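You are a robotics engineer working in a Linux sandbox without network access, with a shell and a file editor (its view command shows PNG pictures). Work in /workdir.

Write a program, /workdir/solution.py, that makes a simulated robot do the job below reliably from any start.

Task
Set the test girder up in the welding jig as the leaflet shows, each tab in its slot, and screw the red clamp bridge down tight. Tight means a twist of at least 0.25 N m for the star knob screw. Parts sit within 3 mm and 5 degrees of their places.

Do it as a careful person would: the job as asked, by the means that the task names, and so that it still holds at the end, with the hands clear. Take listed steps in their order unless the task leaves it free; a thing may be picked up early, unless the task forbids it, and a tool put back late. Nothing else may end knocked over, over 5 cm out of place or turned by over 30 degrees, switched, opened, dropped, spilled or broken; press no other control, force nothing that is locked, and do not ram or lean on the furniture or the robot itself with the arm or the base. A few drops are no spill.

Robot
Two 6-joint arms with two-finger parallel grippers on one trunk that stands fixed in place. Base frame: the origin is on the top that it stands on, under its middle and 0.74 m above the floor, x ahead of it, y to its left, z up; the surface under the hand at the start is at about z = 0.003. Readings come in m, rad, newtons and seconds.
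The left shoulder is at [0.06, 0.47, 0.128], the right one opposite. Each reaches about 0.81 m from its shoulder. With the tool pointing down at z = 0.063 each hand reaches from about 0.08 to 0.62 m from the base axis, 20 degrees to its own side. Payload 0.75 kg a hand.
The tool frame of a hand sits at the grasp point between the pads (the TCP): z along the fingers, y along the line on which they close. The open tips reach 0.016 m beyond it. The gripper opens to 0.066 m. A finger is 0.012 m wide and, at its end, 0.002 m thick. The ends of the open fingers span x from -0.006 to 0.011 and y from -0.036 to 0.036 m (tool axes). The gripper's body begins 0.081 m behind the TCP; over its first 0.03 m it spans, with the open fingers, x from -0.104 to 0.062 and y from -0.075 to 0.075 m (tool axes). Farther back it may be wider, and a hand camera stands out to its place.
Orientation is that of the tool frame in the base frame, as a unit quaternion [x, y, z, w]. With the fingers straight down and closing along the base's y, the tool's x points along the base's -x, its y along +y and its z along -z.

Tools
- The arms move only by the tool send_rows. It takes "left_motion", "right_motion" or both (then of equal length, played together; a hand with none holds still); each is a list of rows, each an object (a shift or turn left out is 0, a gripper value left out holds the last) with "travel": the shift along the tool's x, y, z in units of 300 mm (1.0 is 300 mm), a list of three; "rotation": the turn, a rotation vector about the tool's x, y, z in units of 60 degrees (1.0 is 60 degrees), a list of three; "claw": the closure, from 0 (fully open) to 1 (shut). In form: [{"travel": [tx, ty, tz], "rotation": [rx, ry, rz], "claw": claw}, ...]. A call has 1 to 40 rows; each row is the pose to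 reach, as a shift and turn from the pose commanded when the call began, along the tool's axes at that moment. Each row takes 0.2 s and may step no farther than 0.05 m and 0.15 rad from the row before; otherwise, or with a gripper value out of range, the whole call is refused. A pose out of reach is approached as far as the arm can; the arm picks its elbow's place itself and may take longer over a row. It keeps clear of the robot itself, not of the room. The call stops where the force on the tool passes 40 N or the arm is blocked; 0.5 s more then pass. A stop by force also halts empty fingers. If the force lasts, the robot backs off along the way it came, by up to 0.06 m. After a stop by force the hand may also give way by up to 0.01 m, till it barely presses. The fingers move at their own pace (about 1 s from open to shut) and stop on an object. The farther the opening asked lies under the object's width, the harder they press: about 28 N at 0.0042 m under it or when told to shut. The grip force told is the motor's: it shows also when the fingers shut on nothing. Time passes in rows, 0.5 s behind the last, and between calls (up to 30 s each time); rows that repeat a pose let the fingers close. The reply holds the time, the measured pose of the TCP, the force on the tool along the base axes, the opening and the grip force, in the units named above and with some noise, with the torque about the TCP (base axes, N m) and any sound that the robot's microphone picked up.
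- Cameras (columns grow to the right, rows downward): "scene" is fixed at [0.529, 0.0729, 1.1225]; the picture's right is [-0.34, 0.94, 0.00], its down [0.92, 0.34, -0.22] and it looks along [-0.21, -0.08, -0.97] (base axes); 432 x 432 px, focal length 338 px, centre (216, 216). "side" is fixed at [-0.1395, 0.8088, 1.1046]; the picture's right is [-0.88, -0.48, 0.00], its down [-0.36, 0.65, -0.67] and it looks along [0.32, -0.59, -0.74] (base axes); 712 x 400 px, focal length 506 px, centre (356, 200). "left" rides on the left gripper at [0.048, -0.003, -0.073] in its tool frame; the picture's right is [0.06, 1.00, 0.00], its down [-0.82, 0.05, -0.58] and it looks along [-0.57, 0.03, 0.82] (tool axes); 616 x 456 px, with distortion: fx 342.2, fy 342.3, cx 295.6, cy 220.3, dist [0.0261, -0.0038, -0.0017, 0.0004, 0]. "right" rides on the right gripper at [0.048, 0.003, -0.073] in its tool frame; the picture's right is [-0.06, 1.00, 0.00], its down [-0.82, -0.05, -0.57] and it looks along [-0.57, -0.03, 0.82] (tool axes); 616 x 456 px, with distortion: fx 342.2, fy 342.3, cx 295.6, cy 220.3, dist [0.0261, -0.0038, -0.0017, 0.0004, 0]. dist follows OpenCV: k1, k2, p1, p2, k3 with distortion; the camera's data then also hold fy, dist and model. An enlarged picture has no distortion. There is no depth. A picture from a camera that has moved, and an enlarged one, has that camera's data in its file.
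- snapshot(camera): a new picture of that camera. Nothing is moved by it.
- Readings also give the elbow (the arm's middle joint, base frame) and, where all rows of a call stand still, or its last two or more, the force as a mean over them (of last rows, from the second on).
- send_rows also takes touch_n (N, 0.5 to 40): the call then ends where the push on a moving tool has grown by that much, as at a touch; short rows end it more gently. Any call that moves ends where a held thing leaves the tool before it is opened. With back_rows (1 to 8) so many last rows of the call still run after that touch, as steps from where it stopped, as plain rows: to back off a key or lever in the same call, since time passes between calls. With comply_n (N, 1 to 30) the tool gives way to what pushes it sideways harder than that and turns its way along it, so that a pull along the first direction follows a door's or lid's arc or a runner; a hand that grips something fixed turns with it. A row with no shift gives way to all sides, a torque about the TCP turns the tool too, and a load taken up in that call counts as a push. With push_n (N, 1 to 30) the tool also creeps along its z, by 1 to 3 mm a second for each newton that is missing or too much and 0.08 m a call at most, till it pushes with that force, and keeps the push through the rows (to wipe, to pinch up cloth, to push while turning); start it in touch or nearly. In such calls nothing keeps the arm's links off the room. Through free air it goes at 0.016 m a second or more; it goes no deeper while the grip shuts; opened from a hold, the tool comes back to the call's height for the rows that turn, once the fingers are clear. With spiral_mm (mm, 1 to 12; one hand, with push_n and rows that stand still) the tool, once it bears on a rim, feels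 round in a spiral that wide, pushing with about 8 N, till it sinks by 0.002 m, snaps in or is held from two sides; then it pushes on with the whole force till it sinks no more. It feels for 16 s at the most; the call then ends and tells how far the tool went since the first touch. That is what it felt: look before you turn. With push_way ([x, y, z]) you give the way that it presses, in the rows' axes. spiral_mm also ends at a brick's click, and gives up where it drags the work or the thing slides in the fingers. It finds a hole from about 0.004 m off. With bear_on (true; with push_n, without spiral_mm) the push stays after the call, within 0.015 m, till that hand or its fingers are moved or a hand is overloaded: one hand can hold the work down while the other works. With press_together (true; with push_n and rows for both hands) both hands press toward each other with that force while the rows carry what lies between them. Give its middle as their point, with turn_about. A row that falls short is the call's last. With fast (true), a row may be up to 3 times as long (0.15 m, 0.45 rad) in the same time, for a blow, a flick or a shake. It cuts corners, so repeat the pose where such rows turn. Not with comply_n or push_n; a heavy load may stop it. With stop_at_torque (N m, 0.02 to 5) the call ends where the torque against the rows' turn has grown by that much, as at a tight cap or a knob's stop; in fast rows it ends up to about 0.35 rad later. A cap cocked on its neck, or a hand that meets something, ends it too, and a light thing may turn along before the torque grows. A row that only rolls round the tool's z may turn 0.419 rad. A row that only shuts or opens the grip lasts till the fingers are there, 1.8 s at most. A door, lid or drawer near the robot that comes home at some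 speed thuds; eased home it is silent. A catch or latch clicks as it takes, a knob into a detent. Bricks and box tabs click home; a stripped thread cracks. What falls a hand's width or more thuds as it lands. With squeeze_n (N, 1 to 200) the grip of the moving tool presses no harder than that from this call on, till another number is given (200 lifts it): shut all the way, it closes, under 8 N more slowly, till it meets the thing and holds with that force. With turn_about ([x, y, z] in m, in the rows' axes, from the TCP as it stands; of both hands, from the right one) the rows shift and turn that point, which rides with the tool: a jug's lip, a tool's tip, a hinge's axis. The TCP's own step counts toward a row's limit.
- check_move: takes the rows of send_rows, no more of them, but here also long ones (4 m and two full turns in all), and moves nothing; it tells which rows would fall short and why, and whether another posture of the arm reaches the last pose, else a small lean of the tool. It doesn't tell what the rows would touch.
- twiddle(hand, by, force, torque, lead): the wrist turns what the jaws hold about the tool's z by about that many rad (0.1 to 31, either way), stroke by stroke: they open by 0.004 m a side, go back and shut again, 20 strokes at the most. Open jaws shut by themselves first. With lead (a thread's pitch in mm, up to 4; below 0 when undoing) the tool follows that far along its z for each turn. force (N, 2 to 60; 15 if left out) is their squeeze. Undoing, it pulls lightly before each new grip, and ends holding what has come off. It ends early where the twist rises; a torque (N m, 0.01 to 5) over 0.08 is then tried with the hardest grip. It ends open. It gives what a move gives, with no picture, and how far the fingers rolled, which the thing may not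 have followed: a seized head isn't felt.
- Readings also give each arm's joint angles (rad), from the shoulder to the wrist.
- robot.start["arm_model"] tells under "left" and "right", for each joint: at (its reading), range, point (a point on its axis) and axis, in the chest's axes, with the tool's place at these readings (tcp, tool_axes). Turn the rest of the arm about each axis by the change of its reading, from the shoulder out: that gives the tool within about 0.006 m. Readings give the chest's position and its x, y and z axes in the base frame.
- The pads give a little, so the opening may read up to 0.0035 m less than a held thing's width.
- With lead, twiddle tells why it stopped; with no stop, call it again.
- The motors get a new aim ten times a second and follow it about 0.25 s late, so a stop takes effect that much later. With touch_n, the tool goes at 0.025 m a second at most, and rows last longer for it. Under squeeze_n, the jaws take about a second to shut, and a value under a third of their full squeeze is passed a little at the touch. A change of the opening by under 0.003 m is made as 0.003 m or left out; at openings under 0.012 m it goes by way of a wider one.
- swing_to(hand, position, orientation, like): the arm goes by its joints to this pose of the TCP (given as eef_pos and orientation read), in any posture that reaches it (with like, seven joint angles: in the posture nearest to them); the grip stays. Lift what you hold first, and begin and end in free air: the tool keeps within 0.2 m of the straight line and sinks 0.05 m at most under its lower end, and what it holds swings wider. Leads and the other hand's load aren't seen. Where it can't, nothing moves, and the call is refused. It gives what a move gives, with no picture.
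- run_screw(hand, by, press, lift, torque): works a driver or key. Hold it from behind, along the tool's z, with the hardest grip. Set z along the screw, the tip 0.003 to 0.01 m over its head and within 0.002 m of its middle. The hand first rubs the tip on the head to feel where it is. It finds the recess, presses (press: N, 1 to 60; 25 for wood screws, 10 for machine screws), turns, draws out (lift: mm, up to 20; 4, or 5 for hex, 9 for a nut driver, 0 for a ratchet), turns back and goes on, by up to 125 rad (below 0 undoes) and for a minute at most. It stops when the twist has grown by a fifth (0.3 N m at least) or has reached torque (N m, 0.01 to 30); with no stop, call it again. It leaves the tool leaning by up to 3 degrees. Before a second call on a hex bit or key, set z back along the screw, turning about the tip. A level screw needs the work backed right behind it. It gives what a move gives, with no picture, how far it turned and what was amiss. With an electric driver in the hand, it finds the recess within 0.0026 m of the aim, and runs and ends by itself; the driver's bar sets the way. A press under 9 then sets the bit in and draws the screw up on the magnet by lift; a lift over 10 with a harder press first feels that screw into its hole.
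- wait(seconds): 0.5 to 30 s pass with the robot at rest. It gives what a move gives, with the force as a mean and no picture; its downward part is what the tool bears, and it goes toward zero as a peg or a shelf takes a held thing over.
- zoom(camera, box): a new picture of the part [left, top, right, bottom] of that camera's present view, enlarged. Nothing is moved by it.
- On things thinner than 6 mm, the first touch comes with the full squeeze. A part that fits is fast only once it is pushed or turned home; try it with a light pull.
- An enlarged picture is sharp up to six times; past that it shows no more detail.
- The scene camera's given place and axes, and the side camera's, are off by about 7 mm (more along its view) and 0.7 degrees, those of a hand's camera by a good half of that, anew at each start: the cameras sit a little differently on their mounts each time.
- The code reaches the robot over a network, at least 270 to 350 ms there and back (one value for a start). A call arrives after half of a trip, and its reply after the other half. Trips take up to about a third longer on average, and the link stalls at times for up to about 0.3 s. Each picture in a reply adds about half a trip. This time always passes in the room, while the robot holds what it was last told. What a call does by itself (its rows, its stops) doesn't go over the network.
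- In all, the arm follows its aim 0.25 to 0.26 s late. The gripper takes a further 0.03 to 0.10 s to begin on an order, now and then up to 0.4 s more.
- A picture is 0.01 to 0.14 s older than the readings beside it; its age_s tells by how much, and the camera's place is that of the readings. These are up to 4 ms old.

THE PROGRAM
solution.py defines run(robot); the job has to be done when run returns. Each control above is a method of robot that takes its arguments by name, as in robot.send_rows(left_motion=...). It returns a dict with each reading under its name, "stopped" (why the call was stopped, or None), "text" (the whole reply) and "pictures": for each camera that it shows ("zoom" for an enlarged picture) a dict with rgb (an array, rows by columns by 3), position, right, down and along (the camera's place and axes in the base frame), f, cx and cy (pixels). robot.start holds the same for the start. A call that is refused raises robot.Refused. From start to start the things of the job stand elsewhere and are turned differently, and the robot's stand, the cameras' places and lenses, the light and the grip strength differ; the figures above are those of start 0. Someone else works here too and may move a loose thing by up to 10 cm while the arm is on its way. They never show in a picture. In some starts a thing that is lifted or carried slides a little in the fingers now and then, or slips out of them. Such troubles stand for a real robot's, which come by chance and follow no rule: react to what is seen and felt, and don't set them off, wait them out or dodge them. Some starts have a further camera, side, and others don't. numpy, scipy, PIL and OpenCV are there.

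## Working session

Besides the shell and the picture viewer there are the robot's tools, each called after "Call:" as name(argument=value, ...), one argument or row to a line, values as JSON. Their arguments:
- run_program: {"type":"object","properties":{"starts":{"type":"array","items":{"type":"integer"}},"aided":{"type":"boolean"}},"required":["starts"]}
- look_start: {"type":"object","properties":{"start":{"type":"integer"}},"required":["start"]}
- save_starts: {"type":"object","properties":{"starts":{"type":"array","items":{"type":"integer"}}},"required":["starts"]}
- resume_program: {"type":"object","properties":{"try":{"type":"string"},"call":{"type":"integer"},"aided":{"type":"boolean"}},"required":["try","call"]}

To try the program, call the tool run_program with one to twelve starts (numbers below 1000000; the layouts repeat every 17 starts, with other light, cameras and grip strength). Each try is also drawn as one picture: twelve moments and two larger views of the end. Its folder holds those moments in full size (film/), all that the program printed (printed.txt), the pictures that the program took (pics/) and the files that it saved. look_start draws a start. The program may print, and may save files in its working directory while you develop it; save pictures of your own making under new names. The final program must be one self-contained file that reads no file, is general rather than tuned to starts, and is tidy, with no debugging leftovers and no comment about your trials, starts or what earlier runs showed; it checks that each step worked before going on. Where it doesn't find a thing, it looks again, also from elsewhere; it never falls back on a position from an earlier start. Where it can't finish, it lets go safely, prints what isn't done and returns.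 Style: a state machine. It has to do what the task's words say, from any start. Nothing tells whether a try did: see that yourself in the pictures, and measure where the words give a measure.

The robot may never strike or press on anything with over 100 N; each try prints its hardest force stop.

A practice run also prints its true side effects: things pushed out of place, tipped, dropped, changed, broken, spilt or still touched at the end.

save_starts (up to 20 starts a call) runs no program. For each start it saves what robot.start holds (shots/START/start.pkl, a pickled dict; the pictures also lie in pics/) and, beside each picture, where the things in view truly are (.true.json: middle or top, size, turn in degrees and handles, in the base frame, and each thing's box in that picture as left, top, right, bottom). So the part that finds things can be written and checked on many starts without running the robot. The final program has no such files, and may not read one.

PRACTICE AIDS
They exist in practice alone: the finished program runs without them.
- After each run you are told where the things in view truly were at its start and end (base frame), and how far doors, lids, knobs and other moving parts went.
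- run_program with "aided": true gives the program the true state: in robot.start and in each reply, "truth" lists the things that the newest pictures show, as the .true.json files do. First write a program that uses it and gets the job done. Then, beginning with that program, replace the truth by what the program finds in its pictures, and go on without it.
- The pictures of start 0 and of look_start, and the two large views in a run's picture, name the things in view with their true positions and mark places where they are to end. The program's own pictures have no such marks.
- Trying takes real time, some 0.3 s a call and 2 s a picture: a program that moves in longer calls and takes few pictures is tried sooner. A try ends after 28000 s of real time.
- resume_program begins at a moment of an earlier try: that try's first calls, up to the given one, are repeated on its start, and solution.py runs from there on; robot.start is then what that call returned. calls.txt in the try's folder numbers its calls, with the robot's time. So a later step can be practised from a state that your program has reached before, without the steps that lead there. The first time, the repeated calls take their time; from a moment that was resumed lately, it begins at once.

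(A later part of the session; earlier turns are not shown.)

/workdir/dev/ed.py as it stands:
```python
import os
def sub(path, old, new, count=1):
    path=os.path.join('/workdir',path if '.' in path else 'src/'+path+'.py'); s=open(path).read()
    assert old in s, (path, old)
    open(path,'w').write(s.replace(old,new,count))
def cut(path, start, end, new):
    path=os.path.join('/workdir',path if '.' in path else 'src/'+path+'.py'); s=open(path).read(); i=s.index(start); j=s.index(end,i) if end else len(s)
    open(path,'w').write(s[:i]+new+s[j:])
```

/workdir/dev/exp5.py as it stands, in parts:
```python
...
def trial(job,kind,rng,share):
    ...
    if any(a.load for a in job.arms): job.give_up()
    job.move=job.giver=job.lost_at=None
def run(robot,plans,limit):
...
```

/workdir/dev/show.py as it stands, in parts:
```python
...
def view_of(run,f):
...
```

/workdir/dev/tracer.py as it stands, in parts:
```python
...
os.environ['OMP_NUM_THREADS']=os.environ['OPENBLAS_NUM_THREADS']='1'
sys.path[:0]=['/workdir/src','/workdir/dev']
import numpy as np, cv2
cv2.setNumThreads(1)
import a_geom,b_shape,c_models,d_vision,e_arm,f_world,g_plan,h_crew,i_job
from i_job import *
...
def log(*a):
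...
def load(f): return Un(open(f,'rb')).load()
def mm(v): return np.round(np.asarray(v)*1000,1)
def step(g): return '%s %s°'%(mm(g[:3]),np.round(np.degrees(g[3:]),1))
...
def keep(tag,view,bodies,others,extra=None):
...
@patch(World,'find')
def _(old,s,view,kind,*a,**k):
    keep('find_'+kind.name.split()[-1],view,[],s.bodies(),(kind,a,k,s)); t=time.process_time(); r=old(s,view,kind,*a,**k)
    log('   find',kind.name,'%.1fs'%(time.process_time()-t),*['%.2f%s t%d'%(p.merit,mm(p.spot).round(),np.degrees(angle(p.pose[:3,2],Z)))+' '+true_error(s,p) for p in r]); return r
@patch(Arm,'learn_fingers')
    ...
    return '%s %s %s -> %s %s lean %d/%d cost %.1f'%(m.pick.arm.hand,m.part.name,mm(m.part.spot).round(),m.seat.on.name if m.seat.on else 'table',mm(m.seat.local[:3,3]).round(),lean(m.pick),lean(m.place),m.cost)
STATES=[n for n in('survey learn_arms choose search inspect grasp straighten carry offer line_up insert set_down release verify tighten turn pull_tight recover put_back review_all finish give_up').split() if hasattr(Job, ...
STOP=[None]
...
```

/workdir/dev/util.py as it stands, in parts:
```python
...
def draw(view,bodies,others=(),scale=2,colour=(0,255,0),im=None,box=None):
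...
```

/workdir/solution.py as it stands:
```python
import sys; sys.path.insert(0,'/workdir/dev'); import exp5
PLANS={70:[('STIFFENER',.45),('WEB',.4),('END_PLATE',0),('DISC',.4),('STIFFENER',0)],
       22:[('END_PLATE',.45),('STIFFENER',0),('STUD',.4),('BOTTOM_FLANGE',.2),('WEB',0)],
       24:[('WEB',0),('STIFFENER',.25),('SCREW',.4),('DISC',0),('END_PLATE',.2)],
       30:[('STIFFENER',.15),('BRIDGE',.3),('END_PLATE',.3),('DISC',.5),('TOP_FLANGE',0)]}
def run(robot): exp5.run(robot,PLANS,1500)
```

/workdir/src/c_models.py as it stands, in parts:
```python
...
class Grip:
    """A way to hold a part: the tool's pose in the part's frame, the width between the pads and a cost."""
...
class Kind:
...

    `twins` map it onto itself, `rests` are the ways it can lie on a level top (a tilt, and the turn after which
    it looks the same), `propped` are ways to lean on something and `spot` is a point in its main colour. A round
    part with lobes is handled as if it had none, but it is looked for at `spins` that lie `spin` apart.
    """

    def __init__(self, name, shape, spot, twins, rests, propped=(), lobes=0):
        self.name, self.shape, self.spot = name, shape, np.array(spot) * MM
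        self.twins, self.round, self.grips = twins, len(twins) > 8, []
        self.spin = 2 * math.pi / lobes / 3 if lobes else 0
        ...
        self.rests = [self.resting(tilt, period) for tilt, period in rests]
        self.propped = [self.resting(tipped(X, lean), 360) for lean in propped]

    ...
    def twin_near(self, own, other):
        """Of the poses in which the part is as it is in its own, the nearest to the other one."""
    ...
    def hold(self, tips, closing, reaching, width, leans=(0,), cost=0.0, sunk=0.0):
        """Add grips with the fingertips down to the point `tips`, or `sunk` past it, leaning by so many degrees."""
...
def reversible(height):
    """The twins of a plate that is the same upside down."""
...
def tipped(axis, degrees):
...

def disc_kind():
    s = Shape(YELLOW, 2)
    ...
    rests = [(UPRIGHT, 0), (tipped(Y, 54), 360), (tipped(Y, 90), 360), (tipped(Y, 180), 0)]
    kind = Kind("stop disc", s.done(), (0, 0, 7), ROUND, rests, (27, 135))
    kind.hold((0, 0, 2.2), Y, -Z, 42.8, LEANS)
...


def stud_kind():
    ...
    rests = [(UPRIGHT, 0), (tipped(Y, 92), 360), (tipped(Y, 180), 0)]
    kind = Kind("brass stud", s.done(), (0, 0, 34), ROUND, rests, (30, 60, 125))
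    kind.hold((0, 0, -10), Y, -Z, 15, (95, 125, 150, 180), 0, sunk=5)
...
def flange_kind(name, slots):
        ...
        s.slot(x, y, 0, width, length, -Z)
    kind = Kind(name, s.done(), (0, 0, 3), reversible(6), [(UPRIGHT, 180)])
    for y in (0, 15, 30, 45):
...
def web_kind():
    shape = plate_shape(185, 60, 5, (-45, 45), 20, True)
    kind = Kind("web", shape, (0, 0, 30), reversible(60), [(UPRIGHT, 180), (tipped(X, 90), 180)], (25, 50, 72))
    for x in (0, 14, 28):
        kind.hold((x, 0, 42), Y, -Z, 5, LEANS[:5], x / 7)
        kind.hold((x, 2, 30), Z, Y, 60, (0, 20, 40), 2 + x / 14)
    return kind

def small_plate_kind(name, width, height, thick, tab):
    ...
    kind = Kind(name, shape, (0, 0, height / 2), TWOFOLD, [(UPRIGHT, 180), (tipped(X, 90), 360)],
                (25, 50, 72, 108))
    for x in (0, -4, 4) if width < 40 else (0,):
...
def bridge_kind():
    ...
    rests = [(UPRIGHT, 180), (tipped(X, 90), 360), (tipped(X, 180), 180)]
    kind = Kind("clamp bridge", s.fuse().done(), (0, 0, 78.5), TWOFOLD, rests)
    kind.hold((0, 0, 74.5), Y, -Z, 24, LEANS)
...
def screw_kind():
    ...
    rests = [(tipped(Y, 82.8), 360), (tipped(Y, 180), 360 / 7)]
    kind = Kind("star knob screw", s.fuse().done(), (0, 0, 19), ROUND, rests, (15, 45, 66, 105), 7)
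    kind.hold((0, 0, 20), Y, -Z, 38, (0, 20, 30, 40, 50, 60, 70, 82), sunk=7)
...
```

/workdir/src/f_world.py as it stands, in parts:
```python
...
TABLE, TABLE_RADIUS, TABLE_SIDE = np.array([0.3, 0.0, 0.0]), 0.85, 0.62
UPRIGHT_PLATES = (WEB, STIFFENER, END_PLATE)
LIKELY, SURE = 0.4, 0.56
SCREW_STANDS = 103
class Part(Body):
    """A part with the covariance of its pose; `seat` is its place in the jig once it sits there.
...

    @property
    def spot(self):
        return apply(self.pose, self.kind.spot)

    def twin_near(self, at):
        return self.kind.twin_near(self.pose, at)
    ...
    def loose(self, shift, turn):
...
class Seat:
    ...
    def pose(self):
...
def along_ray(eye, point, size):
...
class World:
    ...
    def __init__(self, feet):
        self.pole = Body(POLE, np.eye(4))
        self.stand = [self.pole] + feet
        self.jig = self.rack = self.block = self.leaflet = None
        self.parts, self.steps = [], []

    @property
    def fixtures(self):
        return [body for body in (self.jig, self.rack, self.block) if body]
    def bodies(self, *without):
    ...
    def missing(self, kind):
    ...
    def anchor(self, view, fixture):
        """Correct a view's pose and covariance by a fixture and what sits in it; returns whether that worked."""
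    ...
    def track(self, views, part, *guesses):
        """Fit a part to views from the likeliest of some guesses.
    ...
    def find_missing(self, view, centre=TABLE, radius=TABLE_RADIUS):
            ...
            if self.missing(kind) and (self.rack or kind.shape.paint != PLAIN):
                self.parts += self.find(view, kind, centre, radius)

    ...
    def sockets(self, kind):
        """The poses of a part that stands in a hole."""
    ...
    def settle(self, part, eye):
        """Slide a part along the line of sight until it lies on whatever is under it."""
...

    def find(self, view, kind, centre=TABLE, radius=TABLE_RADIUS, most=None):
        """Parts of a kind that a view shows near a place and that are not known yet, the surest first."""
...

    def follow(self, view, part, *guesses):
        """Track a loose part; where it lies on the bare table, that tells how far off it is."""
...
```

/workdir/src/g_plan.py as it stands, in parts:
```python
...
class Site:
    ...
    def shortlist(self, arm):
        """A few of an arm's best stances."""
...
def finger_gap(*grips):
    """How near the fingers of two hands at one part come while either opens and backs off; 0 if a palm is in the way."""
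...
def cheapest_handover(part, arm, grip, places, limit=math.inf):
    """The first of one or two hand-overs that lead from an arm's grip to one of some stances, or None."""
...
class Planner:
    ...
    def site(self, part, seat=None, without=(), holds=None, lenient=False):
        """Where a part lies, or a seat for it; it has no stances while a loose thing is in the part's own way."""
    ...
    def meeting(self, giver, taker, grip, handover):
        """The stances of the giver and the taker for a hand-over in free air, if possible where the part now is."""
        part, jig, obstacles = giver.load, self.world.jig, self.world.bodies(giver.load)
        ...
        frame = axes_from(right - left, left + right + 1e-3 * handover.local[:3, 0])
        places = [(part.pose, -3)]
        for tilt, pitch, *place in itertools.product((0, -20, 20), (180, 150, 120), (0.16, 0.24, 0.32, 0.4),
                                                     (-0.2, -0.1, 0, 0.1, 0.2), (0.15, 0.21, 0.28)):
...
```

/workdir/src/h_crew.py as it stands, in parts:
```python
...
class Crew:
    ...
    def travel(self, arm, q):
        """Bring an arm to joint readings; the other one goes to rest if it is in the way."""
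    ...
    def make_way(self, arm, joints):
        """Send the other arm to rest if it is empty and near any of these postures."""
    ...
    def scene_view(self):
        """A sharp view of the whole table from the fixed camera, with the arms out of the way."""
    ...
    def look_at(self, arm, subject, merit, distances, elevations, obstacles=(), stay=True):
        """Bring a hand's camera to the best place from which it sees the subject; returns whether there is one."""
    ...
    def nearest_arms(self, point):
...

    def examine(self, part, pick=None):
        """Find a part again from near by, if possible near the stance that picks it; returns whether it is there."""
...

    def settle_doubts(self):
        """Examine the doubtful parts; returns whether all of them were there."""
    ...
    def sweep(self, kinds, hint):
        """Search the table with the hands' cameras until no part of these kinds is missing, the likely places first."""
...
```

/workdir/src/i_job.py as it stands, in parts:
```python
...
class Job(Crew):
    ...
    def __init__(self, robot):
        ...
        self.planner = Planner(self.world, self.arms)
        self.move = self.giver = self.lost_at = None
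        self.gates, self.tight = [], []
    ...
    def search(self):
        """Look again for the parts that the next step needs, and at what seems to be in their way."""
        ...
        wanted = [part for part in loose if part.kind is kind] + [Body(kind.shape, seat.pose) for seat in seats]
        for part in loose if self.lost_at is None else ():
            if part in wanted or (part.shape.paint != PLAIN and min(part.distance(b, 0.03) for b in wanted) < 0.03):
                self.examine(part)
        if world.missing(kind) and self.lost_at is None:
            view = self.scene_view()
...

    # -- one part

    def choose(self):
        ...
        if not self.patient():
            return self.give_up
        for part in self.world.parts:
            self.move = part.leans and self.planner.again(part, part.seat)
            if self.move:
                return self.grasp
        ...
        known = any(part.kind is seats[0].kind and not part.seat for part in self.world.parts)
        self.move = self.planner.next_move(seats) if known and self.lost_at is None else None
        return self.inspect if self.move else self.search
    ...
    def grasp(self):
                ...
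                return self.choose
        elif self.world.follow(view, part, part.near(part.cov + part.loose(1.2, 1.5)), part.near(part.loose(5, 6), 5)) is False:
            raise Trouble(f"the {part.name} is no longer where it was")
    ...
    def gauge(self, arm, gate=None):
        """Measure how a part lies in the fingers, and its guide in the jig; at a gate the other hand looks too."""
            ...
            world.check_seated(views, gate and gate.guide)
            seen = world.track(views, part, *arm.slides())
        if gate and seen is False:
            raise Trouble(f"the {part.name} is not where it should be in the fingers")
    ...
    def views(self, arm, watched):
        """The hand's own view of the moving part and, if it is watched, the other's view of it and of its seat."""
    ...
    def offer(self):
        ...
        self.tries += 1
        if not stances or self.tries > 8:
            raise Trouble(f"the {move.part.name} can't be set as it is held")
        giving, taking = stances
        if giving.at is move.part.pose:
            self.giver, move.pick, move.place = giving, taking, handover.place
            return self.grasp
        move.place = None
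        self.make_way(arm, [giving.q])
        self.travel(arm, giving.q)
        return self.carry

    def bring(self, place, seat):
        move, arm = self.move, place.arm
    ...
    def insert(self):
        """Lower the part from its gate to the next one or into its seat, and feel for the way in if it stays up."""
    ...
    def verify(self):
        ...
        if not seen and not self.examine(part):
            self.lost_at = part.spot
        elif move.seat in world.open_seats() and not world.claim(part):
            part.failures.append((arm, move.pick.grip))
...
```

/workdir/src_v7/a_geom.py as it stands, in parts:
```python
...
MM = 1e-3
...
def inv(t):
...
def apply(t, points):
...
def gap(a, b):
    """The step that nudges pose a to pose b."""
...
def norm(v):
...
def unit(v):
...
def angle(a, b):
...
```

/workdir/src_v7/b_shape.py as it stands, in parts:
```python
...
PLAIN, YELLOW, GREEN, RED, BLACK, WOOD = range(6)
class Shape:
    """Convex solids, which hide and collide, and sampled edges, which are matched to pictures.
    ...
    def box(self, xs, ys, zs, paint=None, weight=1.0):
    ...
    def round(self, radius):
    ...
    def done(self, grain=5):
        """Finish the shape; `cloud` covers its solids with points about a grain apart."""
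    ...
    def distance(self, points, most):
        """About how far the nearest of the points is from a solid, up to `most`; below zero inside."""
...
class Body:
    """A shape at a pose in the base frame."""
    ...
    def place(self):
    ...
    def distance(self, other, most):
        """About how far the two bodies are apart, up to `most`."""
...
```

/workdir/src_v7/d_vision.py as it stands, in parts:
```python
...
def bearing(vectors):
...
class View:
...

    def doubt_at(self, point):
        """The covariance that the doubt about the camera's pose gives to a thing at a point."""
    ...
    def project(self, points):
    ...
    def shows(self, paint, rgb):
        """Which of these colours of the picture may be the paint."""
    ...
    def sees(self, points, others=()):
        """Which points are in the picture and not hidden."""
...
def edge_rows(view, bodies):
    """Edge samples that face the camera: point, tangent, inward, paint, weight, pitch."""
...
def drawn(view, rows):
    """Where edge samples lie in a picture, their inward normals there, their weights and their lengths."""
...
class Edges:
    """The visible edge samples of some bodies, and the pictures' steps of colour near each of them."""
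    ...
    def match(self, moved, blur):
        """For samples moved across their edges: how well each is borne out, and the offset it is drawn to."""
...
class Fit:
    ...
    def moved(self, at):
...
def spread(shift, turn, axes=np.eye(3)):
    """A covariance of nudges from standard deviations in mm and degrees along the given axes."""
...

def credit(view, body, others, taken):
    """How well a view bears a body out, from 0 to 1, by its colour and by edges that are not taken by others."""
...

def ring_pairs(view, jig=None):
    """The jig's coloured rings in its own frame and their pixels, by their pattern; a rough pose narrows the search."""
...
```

```bash
cd /workdir; cat > /tmp/e3.py <<'EOF'
import sys; sys.path.insert(0,'/workdir/dev')
from ed import *
m='c_models'
sub(m,'''    it looks the same), `propped` are ways to lean on something and `spot` is a point in its main colour. A round
    part with lobes is handled as if it had none, but it is looked for at `spins` that lie `spin` apart.
''','''    it looks the same), `propped` are tilts at which it may lean on something, `lookalikes` map it nearly onto itself
    and `spot` is a point in its main colour. A round part with lobes is handled as if it had none, but it is looked
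    for at `spins` that lie `spin` apart.
''')
sub(m,"rests, propped=(), lobes=0):","rests, propped, lobes=0, lookalikes=()):")
sub(m,"self.twins, self.round, self.grips = twins, len(twins) > 8, []","self.twins, self.lookalikes, self.round, self.grips = twins, lookalikes, len(twins) > 8, []")
sub(m,"[self.resting(tipped(X, lean), 360) for lean in propped]","[self.resting(tilt, 360) for tilt in propped]")
sub(m,'''def disc_kind():''','''def leaning(*degrees, first=UPRIGHT):
    return [tipped(X, lean) @ first for lean in degrees]


def disc_kind():''')
sub(m,"rests, (27, 135))","rests, leaning(27, 135))")
sub(m,"rests, (30, 60, 125))","rests, leaning(30, 60, 125))")
sub(m,"rests, (15, 45, 66, 105), 7)","rests, leaning(15, 45, 66, 105), 7)")
sub(m,"reversible(6), [(UPRIGHT, 180)])","reversible(6), [(UPRIGHT, 180)],\n                leaning(12) + leaning(22, 45, first=tipped(Z, 90)))")
sub(m,"(tipped(X, 90), 180)], (25, 50, 72))","(tipped(X, 90), 180)],\n                leaning(25, 50, 72) + leaning(12, first=tipped(Y, 90) @ tipped(Z, 90)))")
sub(m,"""                (25, 50, 72, 108))""","""                leaning(25, 50, 72) + leaning(0, 25, 50, 72, first=tipped(Y, 90)),
                lookalikes=[at(z=height / 2, turn=tipped(Y, turn)) @ at(z=-height / 2) for turn in (90, 180, 270)])""")
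sub(m,"(0, 0, 78.5), TWOFOLD, rests)","(0, 0, 78.5), TWOFOLD, rests,\n                leaning(25, 65, 115) + leaning(20, first=tipped(Z, 90)))")
sub(m,'''    for x in (0, 14, 28):
        kind.hold((x, 0, 42), Y, -Z, 5, LEANS[:5], x / 7)
        kind.hold((x, 2, 30), Z, Y, 60, (0, 20, 40), 2 + x / 14)
''','''    for x in (0, 14, 22, 30):
        kind.hold((x, 0, 42), Y, -Z, 5, LEANS[:5], x / 8)
    for x in (0, 10, 25):
        kind.hold((x, 2, 30), Z, Y, 60, (0, 20, 40), 2 + x / 2)
''')
m='d_vision'
cut(m,'def credit(','def ring_pairs(','''def credit(views, body, others, taken):
    """How well all views bear a body out, from 0 to 1, by its colour and by edges that are not taken by others."""
    tallies = []
    for view, ways in zip(views, taken):
        edges = Edges([view], [body], others)
        if len(edges.points) >= 8:
            edges.search(3)
            borne = edges.match(np.zeros(len(edges.points)), 1.2)[0]
            weight = edges.weight * np.where(np.isnan(ways[tuple(np.rint(edges.pixels).astype(int).T[::-1])]), 1, 0.1)
            share = weight.sum() / drawn(view, edge_rows(view, [body]))[2].sum()
            doubled = np.exp(2j * bearing(edges.normal))
            crosswise = weight * ((doubled / (weight @ doubled)).real < 0)
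            filling = apply(body.pose, body.shape.filling)
            painted = view.shows(body.shape.paint, view.colours(view.project(filling[view.sees(filling, others)])))
            tallies.append((share, share * math.log(overall(borne[None], weight, edges.paint)[0]),
                            crosswise @ borne, crosswise.sum(), painted.sum(), painted.size))
    if not tallies:
        return 0.0
    share, logarithm, crosswise, all_crosswise, painted, all_painted = np.sum(tallies, axis=0)
    merit = math.exp(logarithm / share) * min(1.0, share / (0.45 * min(2, len(views))))
    if body.shape.paint != PLAIN:
        return merit * min(1.0, painted / (0.6 * all_painted + 1e-9))
    return min(merit, 1.3 * crosswise / (all_crosswise + 1))


''')
m='f_world'
sub(m,"self.parts += self.find(view, kind, centre, radius)","self.parts += self.find([view], kind, centre, radius)")
cut(m,'    def find(self, view, kind','    def follow(','''    def guesses(self, view, kind, centre, radius, most):
        """Poses that a part may have by one view, each with whether it would stand in a hole."""
        others, levels = self.bodies(), (0, 0.028) if view.near else (0,)
        lying = hunt(view, kind.shape, kind.spot, kind.rests, centre, radius, others, levels=levels, most=9 + 3 * most)
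        leaning = hunt(view, kind.shape, kind.spot, kind.propped, centre, radius, others, levels=levels[-1:], most=8)
        guesses = [(guess, False) for guess in lying + leaning if abs(guess[1, 3] - self.jig.place[1]) < TABLE_SIDE]
        for socket in self.sockets(kind):
            colours = view.colours(view.project(apply(socket, kind.shape.filling)))
            if norm((socket[:3, 3] - centre)[:2]) < radius and view.shows(kind.shape.paint, colours).mean() > 0.35:
                guesses += [(socket @ spin, True) for spin in kind.spins]
        return guesses

    def find(self, views, kind, centre=TABLE, radius=TABLE_RADIUS, most=None):
        """Parts of a kind that some views show near a place and that are not known yet, the surest first."""
        others, most, several = self.bodies(), most or self.missing(kind), len(views) > 1
        taken, scored = [explained(view, others) for view in views], []

        def lay(part, seen, shift, turn, depth=0):
            part.cov = part.loose(shift, turn) + along_ray(seen[0].eye, part.spot, depth)
            fit = align(seen, [part], others, part.spot, part.cov)
            part.pose = fit.moved(part.pose)
            return fit

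        for view in views:
            for guess, standing in self.guesses(view, kind, centre, radius, most):
                part = Part(kind, guess, None)
                play = (2, 4 if kind is SCREW else 1) if standing else (3, (5, 5, 7), 10)
                fit = lay(part, [view], *play)
                if several and fit.support > 0.3:
                    lay(part, sorted(views, key=lambda each: each is not view), *(play if standing else (1, 6, 12)))
                usual = standing or np.allclose(guess[2, :3], kind.rests[0][0][2, :3])
                merit = credit(views, part, others, taken) * (1 + 0.1 * usual - 0.02 * fit.strain * (not several))
                part.doubtful = not several and (merit < SURE or not usual)
                if not standing and not view.near:
                    self.settle(part, view.eye)
                scored.append((merit, part))
        scored.sort(key=lambda entry: -entry[0])
        for (_, part), turn in itertools.product(scored[:4 * several], [np.eye(4), *kind.lookalikes]):
            part = Part(kind, part.pose @ turn, None)
            lay(part, views, 2, 4)
            scored.append((credit(views, part, others, taken), part))
        found = []
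        for merit, part in sorted(scored, key=lambda entry: -entry[0]):
            if merit < (LIKELY_JOINTLY if several else LIKELY) or len(found) == most:
                break
            sight = unit(part.spot - views[0].eye)
            if all((several or norm(np.cross(sight, other.spot - views[0].eye)) > 16 * MM)
                   and part.distance(other, 0) > -5 * MM and norm(part.spot - other.spot) > 5 * MM
                   for other in found + self.parts):
                part.merit = merit  # dev
                found.append(part)
        return found

    def refind(self, views, part, *radii):
        """Look for a known part anew, farther and farther round where it was; returns whether it is found."""
        self.parts.remove(part)
        found = next(filter(None, (self.find(views, part.kind, part.spot, radius, 1) for radius in radii)), None)
        self.parts.append(part)
        if found:
            part.pose, part.cov = found[0].pose, found[0].cov
            self.follow(views, part, part.near(part.cov))
        return bool(found)

    def review(self, view, part):
        """Find a part again in a near view, and correct its neighbours; returns whether it is there."""
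        resting = spread((2, 2, 0.7), (1.5, 1.5, 3))
        for other in self.parts:
            if other is not part and not other.seat and other.distance(part, 0.08) < 0.08:
                self.follow([view], other, other.near(resting if other.shape.paint == PLAIN else other.loose(2, 3)))
        if part.shape.paint == PLAIN:
            return self.follow([view], part, part.near(resting), part.near(part.loose(3, 4), 5))
        return self.refind([view], part, 0.03, 0.15)

''')
cut(m,'    def follow(',None,'''    def follow(self, views, part, *guesses):
        """Track a loose part; where it lies on the bare table, that tells how far off it is."""
        seen = self.track(views, part, *guesses)
        if seen and abs(part.bottom) < 7 * MM and all(part.distance(body, 3 * MM) == 3 * MM for body in self.fixtures):
            self.settle(part, views[0].eye)
        return seen
''')
sub(m,"LIKELY, SURE = 0.4, 0.56","LIKELY_JOINTLY, LIKELY, SURE = 0.33, 0.4, 0.56")
sub('d_vision','''    def doubt_at(self, point):''','''    @property
    def near(self):
        return self.eye[2] < 0.6

    def doubt_at(self, point):''')
m='dev/tracer.py'
cut(m,"def _(old,s,view,kind,*a,**k):","    log('   find'","""def _(old,s,views,kind,*a,**k):
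    for view in views: keep('find_'+kind.name.split()[-1],view,[],s.bodies(),(kind,a,k,s))
    t=time.process_time(); r=old(s,views,kind,*a,**k)
""")
sub(m,"log('   find',kind.name,","log('   find',len(views),kind.name,")
EOF
python /tmp/e3.py
cat > dev/mf.py <<'EOF'
"""mf.py run centre_mm radius call call ...: joint find from saved find views"""
from show import *
import f_world
run=sys.argv[1]; c=np.array(eval(sys.argv[2]))*MM; rad=float(sys.argv[3]); V=[]
for n in sys.argv[4:]:
    f=sorted(glob.glob(f'/workdir/runs/{run}/fit/{int(n):04d}_find*.pkl'))[0]; d,v=view_of(run,f)
    if not V: kind,a,k,w=d['extra']
    V.append(v)
f_world.LIKELY_JOINTLY=0.15
t=time.time(); r=w.find(V,kind,c,rad,3)
print(run,kind.name,'%.0fs'%(time.time()-t),*['%.2f%s t%d'%(p.merit,mm(p.spot).round(),np.degrees(angle(p.pose[:3,2],Z))) for p in r])
if r and os.environ.get('PIC'):
    ims=[]
    for v in V:
        im=draw(v,r[:1],w.bodies(),3); c=v.project(r[0].spot)*3; h=190; c=np.clip(c,h,(im.shape[1]-h,im.shape[0]-h)).astype(int)
        ims.append(im[c[1]-h:c[1]+h,c[0]-h:c[0]+h])
    cv2.imwrite(os.environ['PIC'],np.hstack(ims))
EOF
cd dev; (PIC=/tmp/a.png python mf.py 027_start24 "(406,325,30)" 0.12 103 112;  python mf.py 027_start24 "(381,392,30)" 0.12 72 82; PIC=/tmp/b.png python mf.py 027_start24 "(413,271,30)" 0.14 251 256 ) & (python mf.py 027_start22 "(456,419,30)" 0.12 154 156;  python mf.py 027_start22 "(382,208,30)" 0.12 72 74; python mf.py 027_start70 "(377,278,30)" 0.12 71 394); wait
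```

```text
027_start24 stiffener 5s 0.44[320. 259.  53.] t2 0.19[338. 262.  57.] t92 0.16[382. 401.  54.] t4
027_start22 stiffener 6s 0.36[460. 415.  33.] t1 0.36[456. 418.  40.] t1 0.24[365. 360.  39.] t90
027_start22 end plate 6s 0.69[431. 238.   9.] t80 0.48[428. 232.  10.] t77 0.46[278. 244.  58.] t3
027_start24 web 7s 0.46[382. 392.  37.] t0 0.20[382. 372.  35.] t2 0.16[382. 410.  33.] t0
027_start24 end plate 4s 0.44[310. 273.  39.] t94 0.39[318. 284.  56.] t2 0.38[337. 202.  31.] t86
027_start70 stiffener 6s 0.71[365. 329.  12.] t90 0.47[363. 388.  20.] t102 0.43[323. 283.  44.] t3
```

```bash
cd /workdir; cat > /tmp/e4.py <<'EOF'
import sys; sys.path.insert(0,'/workdir/dev')
from ed import *
m='f_world'
sub(m,"usual = standing or np.allclose(guess[2, :3], kind.rests[0][0][2, :3])","usual = standing or (kind.shape.paint != PLAIN and np.allclose(guess[2, :3], kind.rests[0][0][2, :3]))")
m='h_crew'
sub(m,'''np.eye(4))


class Crew:''','''np.eye(4))
PATCH = Shape(PLAIN, 10)
PATCH.box((-55, 55), (-55, 55), (20, 40))
PATCH.done(60)


class Crew:''')
cut(m,'    def examine(','    def settle_doubts(','''    def surround(self, point):
        """Views of a place from three sides."""
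        place, views = Body(PATCH, pose(point * (1, 1, 0))), []

        def merit(q):
            way = arm.camera(q)[:3, 3] - place.middle
            apart = min([angle(way, view.eye - place.middle) for view in views] + [1.0])
            return (apart > 0.4) * apart ** 3 * math.exp(-0.4 * norm((q - arm.q) * LEVERS) - 0.3 * abs(q[3]))

        for arm in np.repeat(self.nearest_arms(point), 3):
            if len(views) < 3 and self.look_at(arm, place, merit, (0.27, 0.33), (40, 55), stay=False):
                views.append(self.sight(arm, place.middle, 0.25))
        return views

    def examine(self, part, pick=None):
        """Find a part again from near by, if possible near the stance that picks it; returns whether it is there."""
        arms = [pick.arm, self.other(pick.arm)] if pick else self.nearest_arms(part.spot)
        faces, seen = unit(1 / part.shape.half), False

        def merit(q):
            broadside = min(1.0, np.abs(unit(arm.camera(q)[:3, 3] - part.spot) @ part.pose[:3, :3]) @ faces / 0.5)
            effort = 0.7 * norm((q - near) * LEVERS) + 0.3 * abs(q[5] - near[5]) + 0.5 * abs(q[3])
            return broadside ** 2 * math.exp(-effort)

        for arm in () if part.doubtful and part.shape.paint == PLAIN else arms:
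            near = pick.q if pick and arm is pick.arm else arm.q
            if self.look_at(arm, part, merit, (0.24, 0.3), (40, 55, 70)):
                seen = self.world.review(self.sight(arm, part.spot), part)
                break
        part.doubtful = False
        if not seen and not self.world.refind(self.surround(part.spot), part, 0.13):
            self.world.parts.remove(part)
        return part in self.world.parts

''')
m='i_job'
sub(m,"self.world.follow(view, part, part.near(part.cov + part.loose(1.2, 1.5)), part.near(part.loose(5, 6), 5)) is False:","self.world.follow([view], part, part.near(part.cov + part.loose(1.2, 1.5)),\n                               part.near(part.loose(5, 6), 5)) is False:")
cut(m,'        giving, taking = stances\n','    def bring(','''        giving, taking = stances
        self.make_way(arm, [giving.q])
        self.travel(arm, giving.q)
        self.gauge(arm)
        if not finger_gap(Grip(inv(arm.hold), giving.grip.width, 0), Grip(taking.local, taking.grip.width, 0)):
            return self.offer
        self.giver, move.pick, move.place = giving, taking, handover.place
        return self.grasp

''')
sub(m,"self.tries > 8:","self.tries > 5:")
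sub(m,'''            seen = world.track(views, part, *arm.slides())
''','''            edge_on = not gate and arm.width < 8 * MM
            seen = world.track(views, part, *arm.slides()[:1 if edge_on else None])
''')
sub(m,'''        for part in loose if self.lost_at is None else ():
''','''        for part in loose:
''')
cut(m,'        if world.missing(kind) and self.lost_at is None:','    # -- one part','''        if world.missing(kind):
            view = self.scene_view()
            world.anchor(view, world.jig)
            world.find_missing(view)
        self.sweep([kind], None)
        return self.choose

    def retrace(self):
        """Look for a lost part round the place where it was last."""
        lost, self.lost = self.lost, None
        self.world.parts.append(lost)
        if not self.world.refind(self.surround(lost.spot), lost, 0.13):
            self.world.parts.remove(lost)
            self.sweep([lost.kind], lost.spot)
        return self.choose

''')
sub(m,"self.move = self.giver = self.lost_at = None","self.move = self.giver = self.lost = None")
sub(m,'''            return self.give_up
        for part in self.world.parts:''','''            return self.give_up
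        if self.lost:
            return self.retrace
        for part in self.world.parts:''')
sub(m,"if known and self.lost_at is None else None","if known else None")
sub(m,"            self.lost_at = part.spot\n        elif","            self.sweep([part.kind], part.spot)\n        elif")
sub(m,"            self.lost_at = part.spot\n            arm.take","            self.lost = part\n            arm.take")
sub(m,'''        self.world.parts.append(lost)
        if not self.world.refind(self.surround(lost.spot), lost, 0.13):
            self.world.parts.remove(lost)
            self.sweep([lost.kind], lost.spot)
''','''        self.world.parts += self.world.find(self.surround(lost.spot), lost.kind, lost.spot, 0.13, 1)
        self.sweep([lost.kind], lost.spot)
''')
m='g_plan'
sub(m,"        places = [(part.pose, -3)]\n","        places = []\n")
sub(m,"for a hand-over in free air, if possible where the part now is.","for a hand-over in free air, or None.")
m='f_world'
sub(m,'''        others, most, several = self.bodies()''','''        others, most, several = self.bodies()''')
EOF
python /tmp/e4.py; sed -i "s/choose search inspect/choose search retrace inspect/" dev/tracer.py; sed -i "s/job.lost_at=None/job.lost=None/g" dev/exp5.py
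cat > dev/offck.py <<'EOF'
import sys; sys.path.insert(0,'/workdir/dev')
import tracer; from tracer import *
job,name,n=load('/workdir/runs/'+sys.argv[1]); m=job.move; arm=m.pick.arm; P=job.planner; p=m.part
print(p.name,'hold vs grip',step(gap(p.kind.twin_near(inv(m.pick.local),arm.hold),arm.hold)),'width',m.pick.grip.width)
end=P.site(p,m.seat); places=[pl for a in job.arms for pl in end.shortlist(a)]
print([(pl.arm.hand[0],round(pl.cost,1),mm(pl.grip.width)) for pl in places])
for g in (m.pick.grip,Grip(inv(arm.hold),m.pick.grip.width,0)):
    h=cheapest_handover(p,arm,g,places); print(h and (h.cost,h.grip.width,bool(h.place),np.degrees(angle(g.tool[:3,2],h.local[:3,2]))))
print(h and P.meeting(arm,job.other(arm),m.pick.grip,h))
EOF
cp src/c_models.py /tmp/c_new.py; ls runs/027_start24/ck | grep offer; python dev/offck.py 027_start24/ck/0172_offer.pkl
```

```text
0172_offer.pkl
star knob screw hold vs grip [0.2 0.  0.9] [-0.   0.4  0.1]° width 0.0095
[('r', np.float64(0.1), np.float64(38.0)), ('r', np.float64(0.1), np.float64(38.0)), ('r', np.float64(0.2), np.float64(38.0)), ('r', np.float64(0.3), np.float64(38.0)), ('r', np.float64(0.5), np.float64(38.0)), ('r', np.float64(0.7), np.float64(38.0)), ('r', np.float64(0.7), np.float64(38.0)), ('r', np.float64(1.0), np.float64(38.0))]
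None
None
None
```

```bash
cd /workdir; ls; wc -l src/*.py dev/*.py dev/*.sh; cat dev/sol.sh
```

```text
dev
pics
runs
shots
solution.py
src
src_v1
src_v2
src_v3
src_v4
src_v5
src_v6
src_v7
start0
   172 src/a_geom.py
   205 src/b_shape.py
   313 src/c_models.py
   488 src/d_vision.py
   348 src/e_arm.py
   357 src/f_world.py
   435 src/g_plan.py
   223 src/h_crew.py
   484 src/i_job.py
    24 dev/bench.py
    28 dev/bench2.py
    33 dev/blockfit.py
     9 dev/build.py
    45 dev/drop_test.py
     8 dev/ed.py
    37 dev/exp1.py
    11 dev/exp2.py
    19 dev/exp3.py
    20 dev/exp4.py
    53 dev/exp5.py
    36 dev/far.py
    18 dev/fric.py
    31 dev/fric2.py
    25 dev/ft.py
    17 dev/mf.py
    57 dev/mini.py
    15 dev/mont.py
     9 dev/offck.py
    29 dev/pairs.py
    17 dev/parts.py
    29 dev/plan_test.py
    77 dev/pm.py
    48 dev/rackfit.py
    16 dev/rackfit2.py
    17 dev/refs.py
    18 dev/replan.py
    30 dev/scene.py
    27 dev/show.py
    33 dev/starfit.py
    25 dev/t1.py
    18 dev/t10.py
     6 dev/t11.py
    23 dev/t12.py
     9 dev/t13.py
    15 dev/t14.py
    59 dev/t15.py
    27 dev/t16.py
    17 dev/t17.py
     8 dev/t18.py
    13 dev/t19.py
    14 dev/t2.py
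    19 dev/t20.py
    25 dev/t21.py
    18 dev/t22.py
    13 dev/t23.py
     9 dev/t24.py
    26 dev/t25.py
    10 dev/t26.py
    11 dev/t27.py
    18 dev/t28.py
    11 dev/t29.py
    14 dev/t3.py
    12 dev/t4.py
    12 dev/t40.py
     8 dev/t41.py
    42 dev/t5.py
    23 dev/t6.py
    31 dev/t7.py
    29 dev/t8.py
    11 dev/t9.py
   198 dev/tracer.py
    78 dev/util.py
    30 dev/why.py
    24 dev/whyck.py
    18 dev/whyheld.py
     3 dev/lg.sh
     8 dev/sol.sh
     3 dev/sum.sh
  4799 total
#!/bin/bash
# sol.sh [ck-file|-] [stop-expr] [state]
ck=None; [ -n "$1" ] && [ "$1" != "-" ] && ck="'/workdir/runs/$1'"
st=None; [ -n "$3" ] && st="'$3'"
cat > /workdir/solution.py <<F
import sys; sys.path.insert(0,'/workdir/dev'); import tracer
def run(robot): tracer.go(robot, ck=$ck, stop=lambda job,name: ${2:-job.setbacks>6}, state=$st)
F
```

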